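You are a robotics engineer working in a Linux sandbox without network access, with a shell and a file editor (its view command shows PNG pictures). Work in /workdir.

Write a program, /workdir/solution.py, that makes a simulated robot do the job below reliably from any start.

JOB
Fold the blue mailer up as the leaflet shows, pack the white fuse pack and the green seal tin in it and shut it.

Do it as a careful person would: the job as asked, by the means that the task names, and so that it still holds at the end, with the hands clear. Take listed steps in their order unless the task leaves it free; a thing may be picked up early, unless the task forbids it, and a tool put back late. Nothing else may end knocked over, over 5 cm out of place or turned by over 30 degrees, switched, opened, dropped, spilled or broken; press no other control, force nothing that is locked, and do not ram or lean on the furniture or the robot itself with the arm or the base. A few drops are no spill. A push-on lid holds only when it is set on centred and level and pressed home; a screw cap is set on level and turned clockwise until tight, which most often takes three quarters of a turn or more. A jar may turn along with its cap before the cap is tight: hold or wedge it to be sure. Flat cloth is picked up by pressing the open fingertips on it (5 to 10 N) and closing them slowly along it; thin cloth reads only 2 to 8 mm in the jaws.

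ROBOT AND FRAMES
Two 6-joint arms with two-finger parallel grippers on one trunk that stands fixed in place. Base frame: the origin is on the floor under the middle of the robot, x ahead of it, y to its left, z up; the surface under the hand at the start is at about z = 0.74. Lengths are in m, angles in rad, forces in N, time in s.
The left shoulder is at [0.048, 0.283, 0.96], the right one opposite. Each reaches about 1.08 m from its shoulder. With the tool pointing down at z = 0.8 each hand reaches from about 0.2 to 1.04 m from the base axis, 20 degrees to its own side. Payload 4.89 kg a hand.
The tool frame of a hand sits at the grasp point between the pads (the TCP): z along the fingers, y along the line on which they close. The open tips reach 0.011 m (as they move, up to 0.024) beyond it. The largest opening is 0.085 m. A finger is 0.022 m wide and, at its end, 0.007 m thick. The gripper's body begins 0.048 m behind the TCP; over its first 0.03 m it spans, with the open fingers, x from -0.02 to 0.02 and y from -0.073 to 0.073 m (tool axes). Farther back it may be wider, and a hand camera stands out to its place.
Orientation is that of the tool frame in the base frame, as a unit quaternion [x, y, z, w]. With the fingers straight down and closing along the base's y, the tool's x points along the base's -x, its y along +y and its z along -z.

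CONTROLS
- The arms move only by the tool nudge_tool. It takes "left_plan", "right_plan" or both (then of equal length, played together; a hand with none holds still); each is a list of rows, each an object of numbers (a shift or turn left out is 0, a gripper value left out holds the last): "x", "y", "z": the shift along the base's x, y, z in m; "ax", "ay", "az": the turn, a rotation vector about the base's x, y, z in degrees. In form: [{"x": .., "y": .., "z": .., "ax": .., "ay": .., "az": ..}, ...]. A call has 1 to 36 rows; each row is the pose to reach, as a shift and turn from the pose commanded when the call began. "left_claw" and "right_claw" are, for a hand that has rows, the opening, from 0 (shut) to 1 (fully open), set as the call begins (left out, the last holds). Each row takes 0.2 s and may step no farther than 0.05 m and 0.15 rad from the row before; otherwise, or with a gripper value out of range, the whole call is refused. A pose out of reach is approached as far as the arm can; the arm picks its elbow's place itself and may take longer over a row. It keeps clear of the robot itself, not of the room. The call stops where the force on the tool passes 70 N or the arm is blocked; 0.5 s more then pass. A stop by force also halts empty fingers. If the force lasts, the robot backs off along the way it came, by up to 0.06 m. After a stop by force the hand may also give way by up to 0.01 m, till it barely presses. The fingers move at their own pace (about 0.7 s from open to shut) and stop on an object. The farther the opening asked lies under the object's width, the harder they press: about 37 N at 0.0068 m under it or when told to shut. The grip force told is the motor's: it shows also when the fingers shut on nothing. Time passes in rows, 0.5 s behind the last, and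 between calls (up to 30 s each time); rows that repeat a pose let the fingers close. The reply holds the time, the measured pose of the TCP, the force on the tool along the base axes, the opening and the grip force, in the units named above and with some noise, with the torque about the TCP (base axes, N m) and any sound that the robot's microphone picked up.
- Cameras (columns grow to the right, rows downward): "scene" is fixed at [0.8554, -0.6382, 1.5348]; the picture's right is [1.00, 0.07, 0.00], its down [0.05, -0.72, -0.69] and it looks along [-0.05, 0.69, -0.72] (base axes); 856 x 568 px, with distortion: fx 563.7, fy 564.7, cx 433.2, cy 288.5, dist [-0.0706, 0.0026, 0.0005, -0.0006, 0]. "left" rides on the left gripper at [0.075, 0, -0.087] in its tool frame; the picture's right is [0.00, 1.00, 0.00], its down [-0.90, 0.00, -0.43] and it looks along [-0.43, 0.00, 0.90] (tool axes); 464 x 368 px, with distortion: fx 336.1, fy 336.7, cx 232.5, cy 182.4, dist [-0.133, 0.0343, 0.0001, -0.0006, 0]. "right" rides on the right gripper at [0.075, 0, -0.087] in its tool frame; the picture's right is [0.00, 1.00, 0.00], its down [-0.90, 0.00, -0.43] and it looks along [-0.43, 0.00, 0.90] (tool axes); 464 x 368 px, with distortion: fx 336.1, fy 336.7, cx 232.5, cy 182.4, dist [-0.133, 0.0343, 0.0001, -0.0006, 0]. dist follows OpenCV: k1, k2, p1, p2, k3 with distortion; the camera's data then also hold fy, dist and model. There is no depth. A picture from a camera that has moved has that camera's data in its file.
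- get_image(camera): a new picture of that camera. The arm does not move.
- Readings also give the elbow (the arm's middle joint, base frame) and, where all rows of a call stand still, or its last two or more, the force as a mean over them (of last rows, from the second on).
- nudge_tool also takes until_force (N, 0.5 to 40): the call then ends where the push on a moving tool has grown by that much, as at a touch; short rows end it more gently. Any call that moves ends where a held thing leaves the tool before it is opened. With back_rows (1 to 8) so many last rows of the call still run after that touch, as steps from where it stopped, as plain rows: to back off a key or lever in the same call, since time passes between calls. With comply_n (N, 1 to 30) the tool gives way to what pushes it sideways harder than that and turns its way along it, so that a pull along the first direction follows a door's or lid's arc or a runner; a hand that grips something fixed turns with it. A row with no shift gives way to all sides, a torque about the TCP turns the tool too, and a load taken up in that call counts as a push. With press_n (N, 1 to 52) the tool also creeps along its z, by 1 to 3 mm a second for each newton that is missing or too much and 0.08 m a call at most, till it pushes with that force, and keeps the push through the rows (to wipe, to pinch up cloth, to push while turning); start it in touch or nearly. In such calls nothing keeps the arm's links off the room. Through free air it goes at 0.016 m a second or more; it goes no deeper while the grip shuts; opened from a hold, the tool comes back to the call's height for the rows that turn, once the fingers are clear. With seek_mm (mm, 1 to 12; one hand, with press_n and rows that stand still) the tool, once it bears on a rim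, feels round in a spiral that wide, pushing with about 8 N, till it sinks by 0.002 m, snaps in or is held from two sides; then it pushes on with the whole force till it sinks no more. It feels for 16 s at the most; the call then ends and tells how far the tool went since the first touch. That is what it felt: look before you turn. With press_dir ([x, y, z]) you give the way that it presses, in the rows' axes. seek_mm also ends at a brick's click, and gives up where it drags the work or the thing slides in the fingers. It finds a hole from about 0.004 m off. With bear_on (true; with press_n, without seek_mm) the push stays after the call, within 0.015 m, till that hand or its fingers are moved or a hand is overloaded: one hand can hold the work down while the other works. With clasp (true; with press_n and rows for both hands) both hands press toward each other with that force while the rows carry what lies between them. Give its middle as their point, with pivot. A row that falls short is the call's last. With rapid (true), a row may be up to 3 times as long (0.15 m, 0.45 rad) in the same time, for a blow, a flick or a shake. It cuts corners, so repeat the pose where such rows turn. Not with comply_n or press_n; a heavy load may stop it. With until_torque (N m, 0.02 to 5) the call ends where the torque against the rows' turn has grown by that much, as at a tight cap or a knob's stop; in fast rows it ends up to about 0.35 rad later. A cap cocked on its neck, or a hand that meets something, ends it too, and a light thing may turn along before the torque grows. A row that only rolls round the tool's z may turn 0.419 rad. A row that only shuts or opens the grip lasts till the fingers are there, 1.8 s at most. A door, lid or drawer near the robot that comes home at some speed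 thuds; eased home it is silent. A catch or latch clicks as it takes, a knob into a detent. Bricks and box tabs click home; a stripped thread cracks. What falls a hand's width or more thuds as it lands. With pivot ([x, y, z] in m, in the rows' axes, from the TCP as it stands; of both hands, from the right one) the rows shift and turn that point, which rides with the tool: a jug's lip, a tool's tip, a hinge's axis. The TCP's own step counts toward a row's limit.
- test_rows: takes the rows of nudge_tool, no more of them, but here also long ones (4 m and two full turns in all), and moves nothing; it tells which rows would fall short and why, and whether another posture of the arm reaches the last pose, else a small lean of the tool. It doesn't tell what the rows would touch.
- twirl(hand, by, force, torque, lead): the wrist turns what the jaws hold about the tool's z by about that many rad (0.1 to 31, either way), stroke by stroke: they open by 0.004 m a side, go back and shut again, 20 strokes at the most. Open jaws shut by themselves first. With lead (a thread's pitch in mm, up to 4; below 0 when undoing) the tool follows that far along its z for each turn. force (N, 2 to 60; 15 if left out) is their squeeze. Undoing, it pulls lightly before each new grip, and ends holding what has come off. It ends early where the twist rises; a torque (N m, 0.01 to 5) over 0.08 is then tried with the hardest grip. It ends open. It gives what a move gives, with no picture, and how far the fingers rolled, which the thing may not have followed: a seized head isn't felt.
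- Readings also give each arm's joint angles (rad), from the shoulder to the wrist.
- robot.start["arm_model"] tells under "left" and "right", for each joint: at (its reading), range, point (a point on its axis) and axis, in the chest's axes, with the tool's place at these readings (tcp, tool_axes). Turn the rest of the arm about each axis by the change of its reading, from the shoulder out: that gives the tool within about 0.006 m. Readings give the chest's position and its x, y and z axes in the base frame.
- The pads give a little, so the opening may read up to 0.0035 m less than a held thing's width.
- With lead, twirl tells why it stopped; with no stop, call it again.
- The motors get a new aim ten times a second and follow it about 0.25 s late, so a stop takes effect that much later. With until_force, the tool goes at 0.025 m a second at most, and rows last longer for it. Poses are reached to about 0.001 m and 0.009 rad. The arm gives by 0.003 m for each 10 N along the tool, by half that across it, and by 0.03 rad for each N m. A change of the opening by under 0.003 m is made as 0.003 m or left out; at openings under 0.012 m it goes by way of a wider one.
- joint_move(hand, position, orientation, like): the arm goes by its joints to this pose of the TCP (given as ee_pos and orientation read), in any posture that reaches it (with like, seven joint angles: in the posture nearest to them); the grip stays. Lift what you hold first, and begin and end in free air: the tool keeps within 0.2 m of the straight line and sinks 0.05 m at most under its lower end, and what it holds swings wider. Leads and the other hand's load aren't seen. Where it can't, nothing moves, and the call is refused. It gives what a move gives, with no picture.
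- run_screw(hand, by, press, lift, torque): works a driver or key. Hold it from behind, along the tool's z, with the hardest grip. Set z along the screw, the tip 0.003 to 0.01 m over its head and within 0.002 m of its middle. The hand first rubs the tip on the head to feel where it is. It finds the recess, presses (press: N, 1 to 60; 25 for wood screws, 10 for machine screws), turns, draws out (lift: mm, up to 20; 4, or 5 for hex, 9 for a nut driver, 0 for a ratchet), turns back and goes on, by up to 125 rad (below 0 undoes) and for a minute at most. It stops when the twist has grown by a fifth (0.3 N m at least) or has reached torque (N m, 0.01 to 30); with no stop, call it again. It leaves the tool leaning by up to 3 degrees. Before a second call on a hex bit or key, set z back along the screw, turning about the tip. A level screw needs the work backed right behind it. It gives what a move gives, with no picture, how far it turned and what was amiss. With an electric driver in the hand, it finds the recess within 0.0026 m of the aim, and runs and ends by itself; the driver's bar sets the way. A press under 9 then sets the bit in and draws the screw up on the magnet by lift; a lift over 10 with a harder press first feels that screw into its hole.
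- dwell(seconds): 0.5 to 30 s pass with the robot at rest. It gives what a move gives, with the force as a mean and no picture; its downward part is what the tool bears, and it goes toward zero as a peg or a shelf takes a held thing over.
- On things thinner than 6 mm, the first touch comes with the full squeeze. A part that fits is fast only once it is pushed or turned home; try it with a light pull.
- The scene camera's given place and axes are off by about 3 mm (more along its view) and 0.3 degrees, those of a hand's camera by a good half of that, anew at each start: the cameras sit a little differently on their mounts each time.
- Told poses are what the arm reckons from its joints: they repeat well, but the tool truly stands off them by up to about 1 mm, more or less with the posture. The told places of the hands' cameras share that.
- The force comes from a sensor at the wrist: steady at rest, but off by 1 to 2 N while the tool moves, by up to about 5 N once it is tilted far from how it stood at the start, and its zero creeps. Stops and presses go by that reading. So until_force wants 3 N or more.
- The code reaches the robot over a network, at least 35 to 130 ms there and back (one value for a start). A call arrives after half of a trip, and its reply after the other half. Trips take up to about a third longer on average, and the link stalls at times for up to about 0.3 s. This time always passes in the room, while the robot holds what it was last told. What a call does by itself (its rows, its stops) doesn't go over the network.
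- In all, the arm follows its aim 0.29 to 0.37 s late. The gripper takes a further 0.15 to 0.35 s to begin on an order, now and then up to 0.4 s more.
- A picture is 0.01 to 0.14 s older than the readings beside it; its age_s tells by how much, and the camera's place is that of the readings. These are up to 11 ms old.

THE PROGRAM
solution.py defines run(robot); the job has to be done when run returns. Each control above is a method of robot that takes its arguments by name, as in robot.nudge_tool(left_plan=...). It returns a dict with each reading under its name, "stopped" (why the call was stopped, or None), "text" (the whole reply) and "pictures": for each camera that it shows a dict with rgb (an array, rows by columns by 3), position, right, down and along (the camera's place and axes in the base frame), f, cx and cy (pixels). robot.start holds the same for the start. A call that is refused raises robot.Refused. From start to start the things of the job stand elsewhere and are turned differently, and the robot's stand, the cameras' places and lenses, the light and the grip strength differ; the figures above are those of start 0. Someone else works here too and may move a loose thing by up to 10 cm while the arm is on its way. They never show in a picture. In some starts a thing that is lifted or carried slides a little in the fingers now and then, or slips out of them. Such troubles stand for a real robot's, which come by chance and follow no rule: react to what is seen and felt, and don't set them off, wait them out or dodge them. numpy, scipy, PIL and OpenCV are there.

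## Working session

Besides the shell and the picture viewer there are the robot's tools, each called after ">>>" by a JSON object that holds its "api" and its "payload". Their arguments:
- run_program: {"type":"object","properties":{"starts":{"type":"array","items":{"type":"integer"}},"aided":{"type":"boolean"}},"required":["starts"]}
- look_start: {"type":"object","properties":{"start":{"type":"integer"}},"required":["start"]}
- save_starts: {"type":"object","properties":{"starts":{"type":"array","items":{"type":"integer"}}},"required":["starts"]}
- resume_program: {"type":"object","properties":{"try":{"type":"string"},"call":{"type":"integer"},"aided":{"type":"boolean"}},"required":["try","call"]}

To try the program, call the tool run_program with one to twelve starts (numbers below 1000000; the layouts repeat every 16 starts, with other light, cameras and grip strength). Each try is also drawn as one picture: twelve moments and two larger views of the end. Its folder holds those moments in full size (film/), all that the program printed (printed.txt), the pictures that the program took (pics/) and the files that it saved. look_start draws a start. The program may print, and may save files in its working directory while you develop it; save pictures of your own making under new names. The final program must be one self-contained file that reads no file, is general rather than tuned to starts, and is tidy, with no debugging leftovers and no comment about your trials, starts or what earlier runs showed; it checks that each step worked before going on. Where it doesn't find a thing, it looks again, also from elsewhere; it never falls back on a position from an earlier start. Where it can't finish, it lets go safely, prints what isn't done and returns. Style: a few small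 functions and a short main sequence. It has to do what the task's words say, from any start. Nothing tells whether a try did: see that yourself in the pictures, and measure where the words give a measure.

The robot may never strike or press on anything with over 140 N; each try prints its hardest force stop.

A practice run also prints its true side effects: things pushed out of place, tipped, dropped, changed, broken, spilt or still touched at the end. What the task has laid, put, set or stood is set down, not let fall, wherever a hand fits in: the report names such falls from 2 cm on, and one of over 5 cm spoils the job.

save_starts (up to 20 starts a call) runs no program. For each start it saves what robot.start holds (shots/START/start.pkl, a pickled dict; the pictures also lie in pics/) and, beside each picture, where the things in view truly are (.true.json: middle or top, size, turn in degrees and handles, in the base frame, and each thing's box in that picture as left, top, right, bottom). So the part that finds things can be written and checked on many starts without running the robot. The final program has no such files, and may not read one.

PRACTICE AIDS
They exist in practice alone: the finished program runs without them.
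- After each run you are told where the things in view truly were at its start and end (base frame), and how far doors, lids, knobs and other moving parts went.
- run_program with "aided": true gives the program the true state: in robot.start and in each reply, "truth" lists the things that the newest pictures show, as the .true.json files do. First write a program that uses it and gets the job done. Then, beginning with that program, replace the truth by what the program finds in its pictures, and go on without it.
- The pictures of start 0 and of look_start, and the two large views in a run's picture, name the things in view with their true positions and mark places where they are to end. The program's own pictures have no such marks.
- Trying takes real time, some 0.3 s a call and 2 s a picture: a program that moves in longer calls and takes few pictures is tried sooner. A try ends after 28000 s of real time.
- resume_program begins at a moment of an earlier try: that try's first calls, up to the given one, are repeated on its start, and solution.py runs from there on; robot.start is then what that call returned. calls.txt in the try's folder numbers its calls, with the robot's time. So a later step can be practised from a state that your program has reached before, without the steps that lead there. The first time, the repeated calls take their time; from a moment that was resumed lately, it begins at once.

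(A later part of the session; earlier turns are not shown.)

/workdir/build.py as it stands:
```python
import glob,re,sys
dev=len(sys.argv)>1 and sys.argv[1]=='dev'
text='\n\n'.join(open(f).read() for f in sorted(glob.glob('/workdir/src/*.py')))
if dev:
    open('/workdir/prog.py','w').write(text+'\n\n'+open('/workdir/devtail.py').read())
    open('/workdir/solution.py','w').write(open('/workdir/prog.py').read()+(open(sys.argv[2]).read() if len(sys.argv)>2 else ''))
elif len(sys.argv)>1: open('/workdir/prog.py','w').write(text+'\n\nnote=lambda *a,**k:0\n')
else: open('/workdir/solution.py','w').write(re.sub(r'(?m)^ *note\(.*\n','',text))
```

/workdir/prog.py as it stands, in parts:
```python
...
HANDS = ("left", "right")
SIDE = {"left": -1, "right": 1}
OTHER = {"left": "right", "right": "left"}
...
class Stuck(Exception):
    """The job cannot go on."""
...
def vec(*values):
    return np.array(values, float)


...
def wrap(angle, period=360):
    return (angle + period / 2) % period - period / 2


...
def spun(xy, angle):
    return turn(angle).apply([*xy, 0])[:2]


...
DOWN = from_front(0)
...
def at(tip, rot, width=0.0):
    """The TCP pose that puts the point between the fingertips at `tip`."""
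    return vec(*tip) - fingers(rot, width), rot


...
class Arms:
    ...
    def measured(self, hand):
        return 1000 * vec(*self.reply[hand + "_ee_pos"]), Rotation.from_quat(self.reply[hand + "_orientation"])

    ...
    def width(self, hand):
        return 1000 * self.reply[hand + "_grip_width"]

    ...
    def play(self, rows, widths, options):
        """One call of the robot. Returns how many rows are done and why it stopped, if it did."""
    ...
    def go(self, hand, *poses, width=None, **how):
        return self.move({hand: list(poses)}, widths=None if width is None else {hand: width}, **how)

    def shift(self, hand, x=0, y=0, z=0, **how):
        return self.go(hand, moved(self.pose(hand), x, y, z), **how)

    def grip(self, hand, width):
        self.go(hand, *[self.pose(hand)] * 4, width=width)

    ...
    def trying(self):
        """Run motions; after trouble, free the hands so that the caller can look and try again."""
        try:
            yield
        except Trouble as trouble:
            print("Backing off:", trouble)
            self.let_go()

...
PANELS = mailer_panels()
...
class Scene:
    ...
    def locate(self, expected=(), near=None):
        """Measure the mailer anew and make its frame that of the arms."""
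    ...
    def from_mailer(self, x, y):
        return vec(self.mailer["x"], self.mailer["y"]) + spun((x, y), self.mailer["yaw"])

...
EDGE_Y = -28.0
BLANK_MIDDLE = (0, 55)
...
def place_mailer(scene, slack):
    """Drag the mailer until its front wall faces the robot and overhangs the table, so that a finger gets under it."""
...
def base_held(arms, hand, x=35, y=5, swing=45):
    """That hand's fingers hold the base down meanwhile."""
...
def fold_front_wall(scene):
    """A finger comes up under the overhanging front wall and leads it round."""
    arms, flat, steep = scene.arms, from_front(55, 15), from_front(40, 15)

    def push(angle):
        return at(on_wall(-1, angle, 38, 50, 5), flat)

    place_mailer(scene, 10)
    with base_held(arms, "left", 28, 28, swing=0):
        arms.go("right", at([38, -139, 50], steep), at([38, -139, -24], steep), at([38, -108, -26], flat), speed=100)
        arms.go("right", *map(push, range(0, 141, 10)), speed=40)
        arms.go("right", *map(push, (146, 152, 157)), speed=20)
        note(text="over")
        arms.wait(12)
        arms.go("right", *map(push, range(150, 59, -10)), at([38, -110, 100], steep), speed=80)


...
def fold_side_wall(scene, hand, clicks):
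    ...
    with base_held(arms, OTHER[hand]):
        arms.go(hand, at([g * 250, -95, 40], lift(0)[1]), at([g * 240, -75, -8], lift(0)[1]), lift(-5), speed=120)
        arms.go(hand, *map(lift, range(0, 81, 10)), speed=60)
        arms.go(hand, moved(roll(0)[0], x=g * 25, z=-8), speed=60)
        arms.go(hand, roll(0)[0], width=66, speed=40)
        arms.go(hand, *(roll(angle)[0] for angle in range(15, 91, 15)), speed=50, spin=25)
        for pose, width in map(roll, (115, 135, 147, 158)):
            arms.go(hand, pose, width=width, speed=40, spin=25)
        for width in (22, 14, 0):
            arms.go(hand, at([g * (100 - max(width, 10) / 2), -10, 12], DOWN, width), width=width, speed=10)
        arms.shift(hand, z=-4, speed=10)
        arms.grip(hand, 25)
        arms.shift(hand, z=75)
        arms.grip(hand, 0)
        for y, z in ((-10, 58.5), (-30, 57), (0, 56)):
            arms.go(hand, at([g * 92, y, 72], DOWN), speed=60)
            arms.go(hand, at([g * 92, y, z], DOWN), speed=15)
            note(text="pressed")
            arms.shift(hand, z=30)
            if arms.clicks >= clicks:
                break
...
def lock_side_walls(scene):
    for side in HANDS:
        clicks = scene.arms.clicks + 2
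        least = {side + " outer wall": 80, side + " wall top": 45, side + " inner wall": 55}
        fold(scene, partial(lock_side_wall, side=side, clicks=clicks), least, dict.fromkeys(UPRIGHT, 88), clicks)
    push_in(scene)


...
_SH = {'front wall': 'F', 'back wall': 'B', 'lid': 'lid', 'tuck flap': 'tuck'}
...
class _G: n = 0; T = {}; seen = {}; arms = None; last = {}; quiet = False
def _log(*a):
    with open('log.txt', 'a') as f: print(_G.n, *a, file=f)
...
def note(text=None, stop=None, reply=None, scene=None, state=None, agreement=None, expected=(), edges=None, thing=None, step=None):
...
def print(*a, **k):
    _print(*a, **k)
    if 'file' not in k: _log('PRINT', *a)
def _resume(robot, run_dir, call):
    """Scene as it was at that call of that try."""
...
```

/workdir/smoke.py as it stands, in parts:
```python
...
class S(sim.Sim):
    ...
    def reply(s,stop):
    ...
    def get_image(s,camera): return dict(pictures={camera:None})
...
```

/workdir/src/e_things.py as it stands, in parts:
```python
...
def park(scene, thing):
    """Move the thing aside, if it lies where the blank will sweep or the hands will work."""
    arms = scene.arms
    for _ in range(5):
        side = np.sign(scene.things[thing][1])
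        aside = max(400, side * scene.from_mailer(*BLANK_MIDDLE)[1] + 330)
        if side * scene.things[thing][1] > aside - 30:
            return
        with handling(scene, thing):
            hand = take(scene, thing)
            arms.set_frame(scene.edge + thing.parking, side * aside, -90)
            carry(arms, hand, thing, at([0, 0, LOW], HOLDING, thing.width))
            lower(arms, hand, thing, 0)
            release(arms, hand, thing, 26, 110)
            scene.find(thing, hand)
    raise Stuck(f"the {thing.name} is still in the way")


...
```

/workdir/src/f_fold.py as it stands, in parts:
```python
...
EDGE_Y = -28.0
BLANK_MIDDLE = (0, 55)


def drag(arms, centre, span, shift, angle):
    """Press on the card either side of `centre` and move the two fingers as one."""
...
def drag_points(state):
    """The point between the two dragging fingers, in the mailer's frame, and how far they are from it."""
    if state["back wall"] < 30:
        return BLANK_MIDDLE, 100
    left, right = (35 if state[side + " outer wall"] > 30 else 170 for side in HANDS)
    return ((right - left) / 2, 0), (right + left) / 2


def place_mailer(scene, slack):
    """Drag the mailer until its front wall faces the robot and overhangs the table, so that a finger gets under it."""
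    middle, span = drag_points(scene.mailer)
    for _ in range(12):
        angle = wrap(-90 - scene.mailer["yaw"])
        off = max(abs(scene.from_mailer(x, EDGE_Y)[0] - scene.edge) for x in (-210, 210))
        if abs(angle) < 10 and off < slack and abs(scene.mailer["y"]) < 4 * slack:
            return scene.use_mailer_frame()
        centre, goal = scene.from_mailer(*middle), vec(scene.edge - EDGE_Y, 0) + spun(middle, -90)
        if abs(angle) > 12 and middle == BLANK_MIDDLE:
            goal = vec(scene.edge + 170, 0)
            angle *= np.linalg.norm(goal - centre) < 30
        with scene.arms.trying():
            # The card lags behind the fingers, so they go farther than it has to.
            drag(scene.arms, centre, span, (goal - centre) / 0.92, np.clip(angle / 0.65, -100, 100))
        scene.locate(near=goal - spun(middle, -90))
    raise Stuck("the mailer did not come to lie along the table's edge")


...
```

```bash
cd /workdir && python3 - <<'E'
p='src/f_fold.py'; s=open(p).read()
old=s[s.index("        for width in (22, 14, 0):"):s.index("        arms.shift(hand, z=75)")]
new='''        for width in (22, 14):
            arms.go(hand, pinch(width), width=width, speed=10)
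        for _ in range(6):
            arms.go(hand, pinch(10), width=0, speed=10)
            arms.shift(hand, z=-4, speed=10)
            gap = arms.width(hand)
            note(text=f"pinched {arms.reply[hand + '_finger_force']}")
            arms.grip(hand, max(25, gap + 6))
            if gap < 12:
                break
'''
s=s.replace(old,new)
s=s.replace('''    place_mailer(scene, 10)
    with base_held(arms, OTHER[hand]):
        arms.go(hand, at([g * 250''','''    def pinch(width):
        return at([g * (100 - width / 2), -10, 12], DOWN, width)

    place_mailer(scene, 10)
    with base_held(arms, OTHER[hand]):
        arms.go(hand, at([g * 250''')
open(p,'w').write(s)
E
python3 build.py lib; cat > seams.py <<'E'
import re,sys,glob
from prog import *
np.set_printoptions(precision=0,suppress=True)
def panel(p):
    return next((n for n,(_,_,_,o) in PANELS.items() if cv2.pointPolygonTest(np.float32(o[:,:2]),(float(p[0]),float(p[1])),False)>=0),'table')
tot=0
for f in sorted(glob.glob('runs/04[18]_*/log.txt')+glob.glob('runs/039_*/log.txt')):
    L=open(f).read().split('\n'); edge=None; prev=None; stop=False; on=False
    for l in L:
        if 'edges' in l: edge=np.mean([float(x) for x in re.search(r'edges \[(.*?)\]',l).group(1).split()])
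        if 'passed its limit' in l and 'STOP' in l: stop=True
        if 'STEP 1' in l: on=True
        if ' LOC ' in l:
            if 'B=' in l: break
            p=vec(*map(float,re.search(r'\[(.*?)\]',l).group(1).split()))
            if on:
                angle=wrap(-90-prev[2]); c=prev[:2]+spun(BLANK_MIDDLE,prev[2]); goal=vec(edge-EDGE_Y,0)+spun(BLANK_MIDDLE,-90)
                if abs(angle)>12: goal=vec(edge+170,0); angle*=np.linalg.norm(goal-c)<30
                a=np.clip(angle/.65,-100,100)
                for h in HANDS:
                    tot+=1
                    s=spun(c+spun([0,-SIDE[h]*100],-a/2)-prev[:2],-prev[2]); e=spun(c+(goal-c)/.92+spun([0,-SIDE[h]*100],a/2)-p[:2],-p[2])
                    if panel(s)!=panel(e) or stop: print(f[5:16],h[0],'rot' if abs(a)>15 else 'tra',s,e if not stop else '',panel(s),'->',panel(e) if not stop else 'STOP')
            prev=p; stop=False
print(tot)
E
python3 seams.py | awk '{$1=""; print}' | sed 's/\[.*\]//' | sort | uniq -c | sort -rn | head -30
cat > snip.py <<'E'

def run(robot):
    scene = _resume(robot, '048_start18', 183); lock_side_walls(scene)
E
python3 build.py dev snip.py
```

```text
     10  l rot  left outer wall -> base
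      5  r rot  table -> right back ear
      5  r rot  right outer wall -> base
      3  r tra  right outer wall -> base
      3  r tra  lid -> STOP
      3  l tra  base -> STOP
      2  r tra  right back ear -> back wall
      2  r rot  back wall -> lid
      2  l tra  base -> left outer wall
      1  r tra  lid -> back wall
      1  r tra  base -> left outer wall
      1  r tra  back wall -> right back ear
      1  l tra  left outer wall -> base
      1  l tra  back wall -> table
      1  l rot  table -> left back ear
      1  l rot  left back ear -> left lid wing
      1  l rot  left back ear -> back wall
      1  l rot  back wall -> lid
      1 
```

>>> {"api": "resume_program", "payload": {"try": "048_start18", "call": 183, "aided": true}}

```text
start 18: the program ran to its end; ended at 496 s after 69 calls; force stops 0; side effects: none; picture: runs/050_start18/film.png
truly, at the start (base frame, m): blue mailer middle [0.76, 0.046, 0.741], turned -66.0 degrees; white fuse pack middle [0.774, 0.35, 0.749], turned 48.0 degrees; blue mailer inside top [0.764, 0.048, 0.743], turned -66.0 degrees; green seal tin middle [0.8, -0.289, 0.749], turned 148.0 degrees; blue mailer left inner wall middle [0.679, 0.228, 0.741], turned to 0.0 degrees (shut 90.0, open 0.0); blue mailer left wall top middle [0.693, 0.197, 0.741], turned to 0.0 degrees (shut 90.0, open 0.0); blue mailer left back ear middle [0.792, 0.194, 0.741], turned to 0.0 degrees (shut 90.0, open 0.0); blue mailer left outer wall middle [0.707, 0.165, 0.741], turned to -0.0 degrees (shut 90.0, open 0.0); blue mailer left lid wing middle [0.879, 0.221, 0.741], turned to 0.0 degrees (shut 90.0, open 0.0); blue mailer right front ear middle [0.728, -0.101, 0.741], turned to -0.0 degrees (shut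 90.0, open 0.0); blue mailer left front ear middle [0.629, 0.121, 0.741], turned to -0.0 degrees (shut 90.0, open 0.0); blue mailer front wall middle [0.678, 0.01, 0.741], turned to 0.0 degrees (shut 90.0, open 0.0); blue mailer right outer wall middle [0.813, -0.072, 0.741], turned to -0.0 degrees (shut 90.0, open 0.0); blue mailer right wall top middle [0.827, -0.104, 0.741], turned to 0.0 degrees (shut 90.0, open 0.0); blue mailer back wall middle [0.843, 0.084, 0.741], turned to -0.0 degrees (shut 90.0, open 0.0); blue mailer right inner wall middle [0.841, -0.135, 0.741], turned to 0.0 degrees (shut 90.0, open 0.0)
truly, at the end (base frame, m): blue mailer middle [0.719, -0.002, 0.741], turned -91.0 degrees; white fuse pack middle [0.758, 0.399, 0.749], turned 0.0 degrees; blue mailer inside top [0.723, -0.002, 0.743], turned -91.0 degrees; green seal tin middle [0.878, -0.399, 0.749], turned 148.0 degrees; blue mailer right lid wing middle [0.778, -0.113, 0.863], turned to -0.5 degrees (shut 90.0, open 0.0); blue mailer left lid wing middle [0.782, 0.108, 0.863], turned to 0.1 degrees (shut 90.0, open 0.0); blue mailer tuck flap middle [0.781, -0.003, 0.947], turned to -0.0 degrees (shut 90.0, open 0.0); blue mailer left wall top middle [0.721, 0.094, 0.805], turned to 83.2 degrees (shut 90.0, open 0.0); blue mailer right wall top middle [0.718, -0.097, 0.804], turned to 90.5 degrees (shut 90.0, open 0.0); blue mailer right outer wall middle [0.718, -0.1, 0.773], turned to 89.6 degrees (shut 90.0, open 0.0); blue mailer left outer wall middle [0.721, 0.097, 0.773], turned to 89.6 degrees (shut 90.0, open 0.0); blue mailer left inner wall middle [0.721, 0.09, 0.774], turned to 96.1 degrees (shut 90.0, open 0.0); blue mailer right inner wall middle [0.718, -0.093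, 0.773], turned to 88.8 degrees (shut 90.0, open 0.0); blue mailer lid middle [0.78, -0.003, 0.862], turned to 0.0 degrees (shut 90.0, open 0.0); blue mailer right back ear middle [0.751, -0.097, 0.772], turned to 89.5 degrees (shut 90.0, open 0.0); blue mailer left back ear middle [0.754, 0.093, 0.772], turned to 89.5 degrees (shut 90.0, open 0.0)
truly, parts that move: blue mailer left inner wall turns from 90 (shut) to 0 (open) degrees: 0 at the start, 0 to 108.5 on the way, 96.1 at the end; blue mailer left wall top turns from 90 (shut) to 0 (open) degrees: 0 at the start, -0.5 to 99.6 on the way, 83.2 at the end; blue mailer left back ear turns from 90 (shut) to 0 (open) degrees: 0 at the start, 0 to 91.9 on the way, 89.5 at the end; blue mailer left outer wall turns from 90 (shut) to 0 (open) degrees: -0 at the start, -0 to 90.4 on the way, 89.6 at the end; blue mailer left lid wing turns from 90 (shut) to 0 (open) degrees: 0 at the start, 0 to 0.1 on the way, 0.1 at the end; blue mailer right front ear turns from 90 (shut) to 0 (open) degrees: -0 at the start, -0 to 92.5 on the way, 89.5 at the end; blue mailer left front ear turns from 90 (shut) to 0 (open) degrees: -0 at the start, -0 to 92.3 on the way, 89.5 at the end; blue mailer front wall turns from 90 (shut) to 0 (open) degrees: 0 at the start, 0 to 89.4 on the way, 89.4 at the end
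```

```bash
cd /workdir && cat runs/050_start18/log.txt | cut -c1-130
```

```text
194    STOP stopped in row 3 (left hand): the held thing left the tool; the commanded pose is now the measured one l[1 1 0]w55 r[ 
197    STOP stopped in row 2 (left hand): the held thing left the tool; the commanded pose is now the measured one l[1 1 0]w38 r[ 
199    STOP stopped in row 1 (left hand): the held thing left the tool; the commanded pose is now the measured one l[ 1 -1  0]w29 
204    pinched 19.3 l[-2  7 14]w9 r[-1 -2 20]w0
209    HEARD click, click
209    pressed l[-2  0 13]w0 r[ 0 -2 20]w0
216 LOC [658.2  -1.8 -91.2] err [ 1.2 -1.8 -0.2] ag 0.96 Lo=91(90) Lt=85(83) Li=80(96) F=89 B=88   t=429.6
234    pinched 17.3 l[-1  0 19]w0 r[-2 -2 14]w9
239    HEARD click, click
239    pressed l[-1 -1 19]w0 r[-3  0 17]w0
246 LOC [659.9  -2.4 -90.9] err [ 1.9 -1.4  0.1] ag 0.96 Ro=91(90) Rt=79(90) Ri=85(89) F=88 B=90   t=484.2
252 LOC [721.4  -3.1 -91.1] err [ 2.4 -1.1 -0.1] ag 0.96    t=496.0
```

```bash
cd /workdir && cat > snip.py <<'E'

def angles(robot, tag, cams=('scene', 'left')):
    _G.seen = {}
    for c in cams: robot.get_image(camera=c)
    t = {_SH[k[12:]]: v['now'] for k, v in _G.seen.items() if 'now' in v}
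    note(text=f"{tag} " + ' '.join(f"{k}={t[k]:.0f}" for k in ('Lo', 'Lt', 'Li') if k in t))

def run(robot):
    scene = _resume(robot, '048_start18', 205); arms = scene.arms; hand = 'left'; g = -1
    angles(robot, 'start')
    def pinch(width):
        return at([g * (100 - width / 2), -10, 12], DOWN, width)
    for _ in range(6):
        arms.go(hand, pinch(10), width=0, speed=10)
        arms.shift(hand, z=-4, speed=10)
        gap = arms.width(hand)
        angles(robot, f"pinched {arms.reply[hand + '_finger_force']}")
        arms.grip(hand, max(25, gap + 6))
        angles(robot, 'opened')
        if gap < 12:
            break
    arms.shift(hand, z=75); arms.grip(hand, 0)
    arms.go(hand, at([g * 92, -10, 72], DOWN), speed=60); arms.go(hand, at([g * 92, -10, 58.5], DOWN), speed=15); arms.shift(hand, z=30)
    angles(robot, 'end')
E
python3 build.py dev snip.py
```

```text
(no output)
```

>>> {"api": "resume_program", "payload": {"try": "048_start18", "call": 205, "aided": true}}

```text
start 18: the program ran to its end; ended at 430 s after 17 calls; force stops 0; side effects: kit box is still touched; picture: runs/051_start18/film.png
truly, at the start (base frame, m): blue mailer middle [0.76, 0.046, 0.741], turned -66.0 degrees; white fuse pack middle [0.774, 0.35, 0.749], turned 48.0 degrees; blue mailer inside top [0.764, 0.048, 0.743], turned -66.0 degrees; green seal tin middle [0.8, -0.289, 0.749], turned 148.0 degrees; blue mailer left inner wall middle [0.679, 0.228, 0.741], turned to 0.0 degrees (shut 90.0, open 0.0); blue mailer left wall top middle [0.693, 0.197, 0.741], turned to 0.0 degrees (shut 90.0, open 0.0); blue mailer left back ear middle [0.792, 0.194, 0.741], turned to 0.0 degrees (shut 90.0, open 0.0); blue mailer left outer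 wall middle [0.707, 0.165, 0.741], turned to -0.0 degrees (shut 90.0, open 0.0); blue mailer left lid wing middle [0.879, 0.221, 0.741], turned to 0.0 degrees (shut 90.0, open 0.0); blue mailer right front ear middle [0.728, -0.101, 0.741], turned to -0.0 degrees (shut 90.0, open 0.0); blue mailer left front ear middle [0.629, 0.121, 0.741], turned to -0.0 degrees (shut 90.0, open 0.0); blue mailer front wall middle [0.678, 0.01, 0.741], turned to 0.0 degrees (shut 90.0, open 0.0); blue mailer right outer wall middle [0.813, -0.072, 0.741], turned to -0.0 degrees (shut 90.0, open 0.0); blue mailer right wall top middle [0.827, -0.104, 0.741], turned to 0.0 degrees (shut 90.0, open 0.0); blue mailer back wall middle [0.843, 0.084, 0.741], turned to -0.0 degrees (shut 90.0, open 0.0); blue mailer right inner wall middle [0.841, -0.135, 0.741], turned to 0.0 degrees (shut 90.0, open 0.0)
truly, at the end (base frame, m): blue mailer middle [0.658, 0.001, 0.741], turned -91.0 degrees; white fuse pack middle [0.758, 0.399, 0.749], turned 0.0 degrees; blue mailer inside top [0.662, 0.001, 0.743], turned -91.0 degrees; green seal tin middle [0.878, -0.399, 0.749], turned 148.0 degrees; blue mailer left wall top middle [0.659, 0.096, 0.804], turned to 92.9 degrees (shut 90.0, open 0.0); blue mailer right back ear middle [0.69, -0.094, 0.773], turned to 92.4 degrees (shut 90.0, open 0.0); blue mailer right front ear middle [0.623, -0.092, 0.772], turned to 92.5 degrees (shut 90.0, open 0.0); blue mailer back wall middle [0.718, 0.0, 0.773], turned to 88.0 degrees (shut 90.0, open 0.0); blue mailer front wall middle [0.598, 0.002, 0.773], turned to 89.3 degrees (shut 90.0, open 0.0); blue mailer left inner wall middle [0.659, 0.092, 0.773], turned to 86.4 degrees (shut 90.0, open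 0.0); blue mailer left outer wall middle [0.659, 0.099, 0.773], turned to 89.6 degrees (shut 90.0, open 0.0); blue mailer left front ear middle [0.626, 0.097, 0.772], turned to 89.5 degrees (shut 90.0, open 0.0); blue mailer left lid wing middle [0.723, 0.11, 0.863], turned to 0.1 degrees (shut 90.0, open 0.0); blue mailer right outer wall middle [0.655, -0.129, 0.742], turned to 0.1 degrees (shut 90.0, open 0.0); blue mailer lid middle [0.721, 0.0, 0.862], turned to 0.0 degrees (shut 90.0, open 0.0); blue mailer right wall top middle [0.655, -0.164, 0.742], turned to -0.3 degrees (shut 90.0, open 0.0)
truly, parts that move: blue mailer left inner wall turns from 90 (shut) to 0 (open) degrees: 0 at the start, 0 to 107.3 on the way, 86.4 at the end; blue mailer left wall top turns from 90 (shut) to 0 (open) degrees: 0 at the start, -0.5 to 99.6 on the way, 92.9 at the end; blue mailer left back ear turns from 90 (shut) to 0 (open) degrees: 0 at the start, 0 to 91.8 on the way, 89.5 at the end; blue mailer left outer wall turns from 90 (shut) to 0 (open) degrees: -0 at the start, -0 to 90.4 on the way, 89.6 at the end; blue mailer left lid wing turns from 90 (shut) to 0 (open) degrees: 0 at the start, 0 to 0.1 on the way, 0.1 at the end; blue mailer right front ear turns from 90 (shut) to 0 (open) degrees: -0 at the start, -0 to 92.5 on the way, 92.5 at the end; blue mailer left front ear turns from 90 (shut) to 0 (open) degrees: -0 at the start, -0 to 92.3 on the way, 89.5 at the end; blue mailer front wall turns from 90 (shut) to 0 (open) degrees: 0 at the start, 0 to 89.4 on the way, 89.3 at the end
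```

```bash
cd /workdir && cat runs/051_start18/log.txt | cut -c1-130
```

```text
208    start Lo=89 Lt=79 Li=86 l[ 0 -1 -1]w25 r[ 0 -1 23]w0
212    pinched 22.3 Lo=90 Lt=77 Li=103 l[-3  0 24]w10 r[ 1  0 22]w0
213    HEARD click, click
215    opened Lo=90 Lt=80 Li=99 l[ 0  0 -1]w25 r[ 0 -1 23]w0
222    end Lo=90 Lt=93 Li=86 l[ 0  0 -2]w0 r[ 0 -1 23]w0
```

```bash
cd /workdir && python3 - <<'E'
p='src/f_fold.py'; s=open(p).read()
s=s.replace("BLANK_MIDDLE = (0, 55)\n","BLANK_MIDDLE = (0, 55)\nBLANK_PIVOT = (0, 15)\n")
s=s.replace("return BLANK_MIDDLE, 100","return BLANK_PIVOT, 100").replace("middle == BLANK_MIDDLE","middle == BLANK_PIVOT").replace("vec(scene.edge + 170, 0)","vec(scene.edge + 130, 0)")
open(p,'w').write(s)
p='src/e_things.py'; s=open(p).read()
s=s.replace("aside = max(400,","aside = max(420,")
open(p,'w').write(s)
E
cat > snip.py <<'E'

def run(robot):
    scene = _resume(robot, '048_start26', 38); arms = scene.arms
    def stroke(goal, angle):
        centre, yaw = scene.from_mailer(*BLANK_PIVOT), scene.mailer['yaw']
        note(text='STROKE ' + ' '.join(str(spun(centre + spun([0, -SIDE[h] * 100], -angle / 2) - scene.from_mailer(0, 0), -yaw)) for h in HANDS) + f' dir {spun(goal - centre, -yaw)} angle {angle}')
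        with arms.trying():
            drag(arms, centre, 100, (goal - centre) / 0.92, angle)
        scene.locate(near=goal)
    for k in range(13):
        s = (-1) ** k
        stroke(vec(740, 70 * s), 0); stroke(vec(710, -70 * s), 0) if k % 2 else None; stroke(vec(710, 0), 0)
        stroke(vec(710, 0), 50 if k < 7 else -100)
E
python3 build.py dev snip.py
```

```text
(no output)
```

>>> {"api": "resume_program", "payload": {"try": "048_start26", "call": 38, "aided": true}}

```text
start 26: the program ran to its end; ended at 792 s after 489 calls; force stops 3, the hardest at 70 N; side effects: none; picture: runs/052_start26/film.png
truly, at the start (base frame, m): blue mailer middle [0.772, -0.047, 0.741], turned -142.0 degrees; white fuse pack middle [0.913, 0.344, 0.749], turned 168.0 degrees; blue mailer inside top [0.774, -0.05, 0.743], turned -142.0 degrees; green seal tin middle [0.653, -0.33, 0.749], turned -129.0 degrees; blue mailer left front ear middle [0.812, 0.098, 0.741], turned to -0.0 degrees (shut 90.0, open 0.0); blue mailer right inner wall middle [0.614, -0.169, 0.741], turned to 0.0 degrees (shut 90.0, open 0.0); blue mailer right wall top middle [0.641, -0.148, 0.741], turned to -0.0 degrees (shut 90.0, open 0.0); blue mailer right back ear middle [0.731, -0.192, 0.741], turned to 0.0 degrees (shut 90.0, open 0.0); blue mailer right outer wall middle [0.669, -0.127, 0.741], turned to -0.0 degrees (shut 90.0, open 0.0); blue mailer right lid wing middle [0.795, -0.257, 0.741], turned to 0.0 degrees (shut 90.0, open 0.0); blue mailer front wall middle [0.716, 0.024, 0.741], turned to 0.0 degrees (shut 90.0, open 0.0); blue mailer right front ear middle [0.621, -0.051, 0.741], turned to -0.0 degrees (shut 90.0, open 0.0); blue mailer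 left outer wall middle [0.874, 0.033, 0.741], turned to -0.0 degrees (shut 90.0, open 0.0); blue mailer left wall top middle [0.902, 0.055, 0.741], turned to 0.0 degrees (shut 90.0, open 0.0); blue mailer left inner wall middle [0.929, 0.076, 0.741], turned to 0.0 degrees (shut 90.0, open 0.0); blue mailer back wall middle [0.827, -0.118, 0.741], turned to -0.0 degrees (shut 90.0, open 0.0)
truly, at the end (base frame, m): blue mailer middle [0.713, -0.004, 0.741], turned 98.0 degrees; white fuse pack middle [0.709, 0.4, 0.749], turned -180.0 degrees; blue mailer inside top [0.709, -0.005, 0.743], turned 98.0 degrees; green seal tin middle [0.829, -0.42, 0.749], turned -129.0 degrees; blue mailer left back ear middle [0.641, -0.136, 0.742], turned to 1.2 degrees (shut 90.0, open 0.0); blue mailer left lid wing middle [0.55, -0.138, 0.742], turned to 1.1 degrees (shut 90.0, open 0.0); blue mailer right inner wall middle [0.685, 0.193, 0.742], turned to -0.1 degrees (shut 90.0, open 0.0); blue mailer right back ear middle [0.607, 0.104, 0.742], turned to 1.2 degrees (shut 90.0, open 0.0); blue mailer right wall top middle [0.69, 0.159, 0.742], turned to -0.1 degrees (shut 90.0, open 0.0); blue mailer right outer wall middle [0.695, 0.125, 0.742], turned to 0.2 degrees (shut 90.0, open 0.0); blue mailer left wall top middle [0.736, -0.167, 0.742], turned to -0.0 degrees (shut 90.0, open 0.0); blue mailer left inner wall middle [0.741, -0.201, 0.742], turned to -0.0 degrees (shut 90.0, open 0.0); blue mailer right lid wing middle [0.519, 0.08, 0.742], turned to 0.9 degrees (shut 90.0, open 0.0); blue mailer left outer wall middle [0.731, -0.133, 0.742], turned to 0.0 degrees (shut 90.0, open 0.0); blue mailer lid middle [0.535, -0.029, 0.742], turned to 0.0 degrees (shut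 90.0, open 0.0); blue mailer back wall middle [0.623, -0.017, 0.741], turned to 0.0 degrees (shut 90.0, open 0.0)
truly, parts that move: blue mailer left front ear turns from 90 (shut) to 0 (open) degrees: -0 at the start, -0 to 1.3 on the way, 1 at the end; blue mailer right inner wall turns from 90 (shut) to 0 (open) degrees: 0 at the start, -0.1 to 0.1 on the way, -0.1 at the end; blue mailer right wall top turns from 90 (shut) to 0 (open) degrees: -0 at the start, -0.1 to 0.8 on the way, -0.1 at the end; blue mailer right back ear turns from 90 (shut) to 0 (open) degrees: 0 at the start, 0 to 1.4 on the way, 1.2 at the end; blue mailer right outer wall turns from 90 (shut) to 0 (open) degrees: -0 at the start, -0 to 0.4 on the way, 0.2 at the end; blue mailer right lid wing turns from 90 (shut) to 0 (open) degrees: 0 at the start, 0 to 1.2 on the way, 0.9 at the end; blue mailer front wall turns from 90 (shut) to 0 (open) degrees: 0 at the start, 0 to 0.4 on the way, 0 at the end; blue mailer right front ear turns from 90 (shut) to 0 (open) degrees: -0 at the start, -0 to 1.3 on the way, 1.2 at the end
Backing off: stopped in row 6 (right hand): the force on the tool passed its limit at 70 N (the readings are from after the stop); the commanded pose is now the measured one
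Backing off: stopped in row 4 (right hand): the force on the tool passed its limit at 70 N (the readings are from after the stop); the commanded pose is now the measured one
Backing off: stopped in row 8 (left hand): the force on the tool passed its limit at 70 N (the readings are from after the stop); the commanded pose is now the measured one
```

```bash
cd /workdir && grep -c STROKE runs/052_start26/log.txt; grep -B1 STOP runs/052_start26/log.txt | cut -c1-120; grep LOC runs/052_start26/log.txt | awk -F'[][]' '{printf "%s|", $2}' | tr -s ' ' | cut -c1-900; grep LOC runs/052_start26/log.txt | grep -o 'ag [0-9.]*' | sort | uniq -c
```

```text
45
288    STROKE [66.5 89.7] [-66.5 -59.7] dir [-7.6 -5.7] angle 50 l[1 0 1]w0 r[1 0 0]w0
294    STOP stopped in row 6 (right hand): the force on the tool passed its limit at 70 N (the readings are from after t
--
415    STROKE [-59.  -65.7] [59.  95.7] dir [-71.1 -48.5] angle 0 l[ 1 -1  1]w0 r[ 1  0 -1]w0
420    STOP stopped in row 4 (right hand): the force on the tool passed its limit at 70 N (the readings are from after t
--
480    STROKE [ 84.2 -39. ] [-84.2  69. ] dir [1.7 4.6] angle -100 l[ 1 -1  1]w0 r[0 0 0]w0
485    STOP stopped in row 8 (left hand): the force on the tool passed its limit at 70 N (the readings are from after th
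 734.3 72.7 -141.7| 703.5 13.4 -142. | 696.4 12.7 -111.9| 728.3 -54.7 -111.6| 708.4 55.3 -111.3| 697.1 6.5 -110.5|699.1 5.4 -82.8|727.3 61.4 -82.3|700.5 3. -82.6|704.3 -0.2 -51.4|729.5 -70.7 -51.4|710. 42.9 -50.4|699.7 -6.4 -50.5|701.2 -8.6 -21.5|737. 50.7 -22.2|709.4 -6.6 -22.1|707.7 -8.2 -2.4|738.9 -73.4 -2.7|716.9 43.7 -2.6|712.3 -6.7 -3.1|710.5 -8. 17.5|744.5 51. 17.3|720. -6.7 16.7|720.5 -7.8 24.3|748.4 -77.6 23.6|718.9 49.6 24.9|719.3 -6.8 24.2|717.3 -27.9 -21.9|738.8 48.4 -22.3|709.8 -7. -22.1|690.1 -7.9 -83.9|727.5 -68.6 -84.5|705.9 51.7 -82.4|698. 3.1 -82.9| 702.3 1. -143.8| 704.7 4.9 -143.9| 702. 10.8 -143.8| 704.8 7.7 -187.2| 742. -49.3 -187.4| 722.2 64.9 -186.9| 714.2 19.2 -187.3| 716.9 12.2 -197.6| 745.5 75.8 -197.2| 717.3 18.6 -197.8| 713.1 -4.3 -261.9|
      6 ag 0.98
     39 ag 0.99
```

```bash
cd /workdir && python3 - <<'E'
p='src/f_fold.py'; s=open(p).read()
s=s.replace("BLANK_MIDDLE = (0, 55)\nBLANK_PIVOT = (0, 15)\n","BLANK_MIDDLE = (0, 55)\n")
s=s.replace("BLANK_PIVOT","BLANK_MIDDLE").replace("vec(scene.edge + 130, 0)","vec(scene.edge + 170, 0)")
open(p,'w').write(s)
p='src/e_things.py'; s=open(p).read()
s=s.replace("aside = max(420,","aside = max(400,")
open(p,'w').write(s)
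E
cat > snip.py <<'E'

def run(robot):
    scene = _resume(robot, '041_start22', 34); arms = scene.arms
    move = arms.move
    def spy(paths, speed=200, **k):
        if speed != 50: return move(paths, speed=speed, **k)
        rows = arms.rows(paths, 10, 40)
        for i in range(0, 45):
            done, stop = arms.play(rows[i:i + 1], {}, {}); r = arms.reply
            p, q = arms.measured('right')
            _log(i, np.round(r['right_contact_force']), np.round(100 * vec(*r['right_moment'])), f"w {1000 * r['right_grip_width']:.1f} f {r['right_finger_force']} lag", p - rows[i]['right'][0])
            if stop: break
        raise Stuck('end')
    arms.move = spy
    with suppress(Stuck): place_mailer(scene, 6)
E
python3 build.py dev snip.py
```

```text
(no output)
```

>>> {"api": "resume_program", "payload": {"try": "041_start22", "call": 34, "aided": true}}

```text
start 22: the program ran to its end; ended at 101 s after 50 calls; force stops 0; side effects: kit box is still touched; kit box lid is still touched; picture: runs/053_start22/film.png
truly, at the start (base frame, m): blue mailer middle [0.814, -0.127, 0.741], turned 140.0 degrees; white fuse pack middle [0.825, 0.283, 0.749], turned 8.0 degrees; blue mailer inside top [0.811, -0.13, 0.743], turned 140.0 degrees; green seal tin middle [0.652, -0.491, 0.749], turned 42.0 degrees; blue mailer tuck flap middle [0.643, -0.329, 0.741], turned to -0.0 degrees (shut 90.0, open 0.0); blue mailer lid middle [0.698, -0.264, 0.741], turned to -0.0 degrees (shut 90.0, open 0.0); blue mailer left lid wing middle [0.782, -0.336, 0.741], turned to 0.0 degrees (shut 90.0, open 0.0); blue mailer right lid wing middle [0.613, -0.193, 0.741], turned to 0.0 degrees (shut 90.0, open 0.0); blue mailer right inner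 wall middle [0.661, 0.002, 0.741], turned to 0.0 degrees (shut 90.0, open 0.0); blue mailer back wall middle [0.755, -0.196, 0.741], turned to -0.0 degrees (shut 90.0, open 0.0); blue mailer right wall top middle [0.688, -0.02, 0.741], turned to 0.0 degrees (shut 90.0, open 0.0); blue mailer left back ear middle [0.849, -0.273, 0.741], turned to 0.0 degrees (shut 90.0, open 0.0); blue mailer right back ear middle [0.663, -0.117, 0.741], turned to 0.0 degrees (shut 90.0, open 0.0); blue mailer right outer wall middle [0.714, -0.043, 0.741], turned to -0.0 degrees (shut 90.0, open 0.0); blue mailer right front ear middle [0.778, 0.02, 0.741], turned to -0.0 degrees (shut 90.0, open 0.0); blue mailer left outer wall middle [0.913, -0.21, 0.741], turned to -0.0 degrees (shut 90.0, open 0.0)
truly, at the end (base frame, m): blue mailer middle [0.806, -0.057, 0.741], turned 139.0 degrees; white fuse pack middle [0.71, 0.399, 0.749], turned 0.0 degrees; blue mailer inside top [0.804, -0.06, 0.743], turned 139.0 degrees; green seal tin middle [0.652, -0.491, 0.749], turned 42.0 degrees; blue mailer right outer wall middle [0.708, 0.028, 0.742], turned to 0.0 degrees (shut 90.0, open 0.0); blue mailer back wall middle [0.747, -0.126, 0.741], turned to -0.0 degrees (shut 90.0, open 0.0); blue mailer right front ear middle [0.773, 0.09, 0.742], turned to 0.0 degrees (shut 90.0, open 0.0); blue mailer lid middle [0.689, -0.193, 0.741], turned to 0.0 degrees (shut 90.0, open 0.0); blue mailer left back ear middle [0.84, -0.204, 0.742], turned to 0.1 degrees (shut 90.0, open 0.0); blue mailer left lid wing middle [0.772, -0.265, 0.742], turned to 0.3 degrees (shut 90.0, open 0.0); blue mailer right wall top middle [0.681, 0.051, 0.742], turned to -0.0 degrees (shut 90.0, open 0.0);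 blue mailer front wall middle [0.865, 0.011, 0.742], turned to 0.0 degrees (shut 90.0, open 0.0); blue mailer right inner wall middle [0.656, 0.073, 0.742], turned to -0.0 degrees (shut 90.0, open 0.0); blue mailer right back ear middle [0.656, -0.045, 0.742], turned to 0.1 degrees (shut 90.0, open 0.0); blue mailer tuck flap middle [0.633, -0.257, 0.742], turned to 0.0 degrees (shut 90.0, open 0.0); blue mailer left outer wall middle [0.905, -0.142, 0.741], turned to 0.0 degrees (shut 90.0, open 0.0)
truly, parts that move: blue mailer tuck flap turns from 90 (shut) to 0 (open) degrees: -0 at the start, -0 to -0 on the way, 0 at the end; blue mailer lid turns from 90 (shut) to 0 (open) degrees: -0 at the start, -0 to -0 on the way, 0 at the end; blue mailer left lid wing turns from 90 (shut) to 0 (open) degrees: 0 at the start, 0 to 0.3 on the way, 0.3 at the end; blue mailer right lid wing turns from 90 (shut) to 0 (open) degrees: 0 at the start, 0 to 0 on the way, 0 at the end; blue mailer right inner wall turns from 90 (shut) to 0 (open) degrees: 0 at the start, 0 to 0 on the way, -0 at the end; blue mailer back wall turns from 90 (shut) to 0 (open) degrees: -0 at the start, -0 to -0 on the way, -0 at the end; blue mailer right wall top turns from 90 (shut) to 0 (open) degrees: 0 at the start, 0 to 0 on the way, -0 at the end; blue mailer left back ear turns from 90 (shut) to 0 (open) degrees: 0 at the start, 0 to 0.1 on the way, 0.1 at the end
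```

```bash
cd /workdir && cut -c1-110 runs/053_start22/log.txt | tr -s ' ' | awk 'NR<=3 || NR%3==0 || /STOP/' | head -24; tail -4 runs/053_start22/log.txt | cut -c1-110 | tr -s ' '
```

```text
40 0 [-1. 1. 13.] [-17. 36. -3.] w 0.0 f 12.3 lag [ 0.5 -0.3 6.6]
41 1 [-0. -5. 13.] [-25. 31. 1.] w 0.0 f 11.6 lag [ 0.8 -2.2 6.6]
42 2 [ 2. -5. 12.] [-24. 21. 3.] w 0.0 f 12.5 lag [ 1.6 -2.6 6.7]
45 5 [ 2. -6. 12.] [-17. 22. 3.] w 0.0 f 12.7 lag [ 1.7 -2.6 6.7]
48 8 [ 2. -5. 12.] [-23. 17. 1.] w 0.0 f 11.8 lag [ 1.6 -2.3 6.5]
51 11 [ 1. -6. 12.] [-18. 19. 2.] w 0.0 f 12.1 lag [ 1.6 -2.4 6.7]
54 14 [ 3. -5. 11.] [-8. 25. 2.] w 0.0 f 12.0 lag [ 1.7 -2.2 6.4]
57 17 [ 1. -5. 13.] [-13. 23. 4.] w 0.0 f 12.2 lag [ 1.9 -2.3 6.3]
60 20 [ 2. -6. 12.] [-16. 24. 4.] w 0.0 f 12.2 lag [ 1.9 -1.8 6.3]
63 23 [ 1. -6. 13.] [-15. 20. 4.] w 0.0 f 12.1 lag [ 1.9 -1.9 6.3]
66 26 [ 2. -6. 13.] [-14. 26. 3.] w 0.0 f 12.0 lag [ 1.8 -2.1 6.4]
69 29 [ 2. -6. 12.] [-20. 29. 4.] w 0.0 f 12.1 lag [ 2.1 -1.7 6.6]
72 32 [ 1. -6. 12.] [-19. 22. 3.] w 0.0 f 12.9 lag [ 2.2 -1.6 6.4]
75 35 [ 3. -6. 12.] [-16. 18. 3.] w 0.0 f 12.3 lag [ 2. -1.3 6.7]
78 38 [ 3. -6. 12.] [-16. 20. 3.] w 0.0 f 12.0 lag [ 1.9 -1.2 6.7]
81 41 [ 3. -6. 12.] [-18. 14. 2.] w 0.0 f 12.0 lag [ 2.2 -0.9 6.5]
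84 44 [ 2. -6. 12.] [-21. 21. 3.] w 0.0 f 11.9 lag [ 2.1 -1.2 6.5]
81 41 [ 3. -6. 12.] [-18. 14. 2.] w 0.0 f 12.0 lag [ 2.2 -0.9 6.5]
82 42 [ 2. -5. 13.] [-17. 24. 3.] w 0.0 f 12.3 lag [ 2.2 -0.9 6.5]
83 43 [ 2. -4. 12.] [-17. 14. -1.] w 0.0 f 12.5 lag [ 2.2 -0.8 6.7]
84 44 [ 2. -6. 12.] [-21. 21. 3.] w 0.0 f 11.9 lag [ 2.1 -1.2 6.5]
```

```bash
cd /workdir; ls; wc -l src/*; cat build.py; ls runs | tail -20
```

```text
__pycache__
ang.py
build.py
cage.py
cal.py
collect.py
core.py
dev.py
devr.py
devtail.py
dl.py
drag.py
ds.py
ev.py
eyes.py
flt.sh
fold.py
geo.py
grip_view.py
it.py
kin.py
lay.py
lid.py
lid_A.py
log.txt
mailer.py
moves.py
old
pack.py
pics
prog.py
runs
seams.py
shots
sim.py
smoke.py
snip.py
solution.py
src
start0
stub.py
t.py
t2.py
t3.py
t4.py
t5.py
t6.py
t7.py
view
vis.py
vt.py
  248 src/a_core.py
   91 src/b_eyes.py
  134 src/c_mailer.py
   94 src/d_scene.py
  173 src/e_things.py
  250 src/f_fold.py
   89 src/g_lid.py
   85 src/h_main.py
 1164 total
import glob,re,sys
dev=len(sys.argv)>1 and sys.argv[1]=='dev'
text='\n\n'.join(open(f).read() for f in sorted(glob.glob('/workdir/src/*.py')))
if dev:
    open('/workdir/prog.py','w').write(text+'\n\n'+open('/workdir/devtail.py').read())
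    open('/workdir/solution.py','w').write(open('/workdir/prog.py').read()+(open(sys.argv[2]).read() if len(sys.argv)>2 else ''))
elif len(sys.argv)>1: open('/workdir/prog.py','w').write(text+'\n\nnote=lambda *a,**k:0\n')
else: open('/workdir/solution.py','w').write(re.sub(r'(?m)^ *note\(.*\n','',text))
041_start25
042_start20
043_start20
044_start20
045_start22
046_start20
047_start20
048_start18
048_start21
048_start26
048_start27
048_start28
048_start29
048_start30
048_start31
049_start18
050_start18
051_start18
052_start26
053_start22
```

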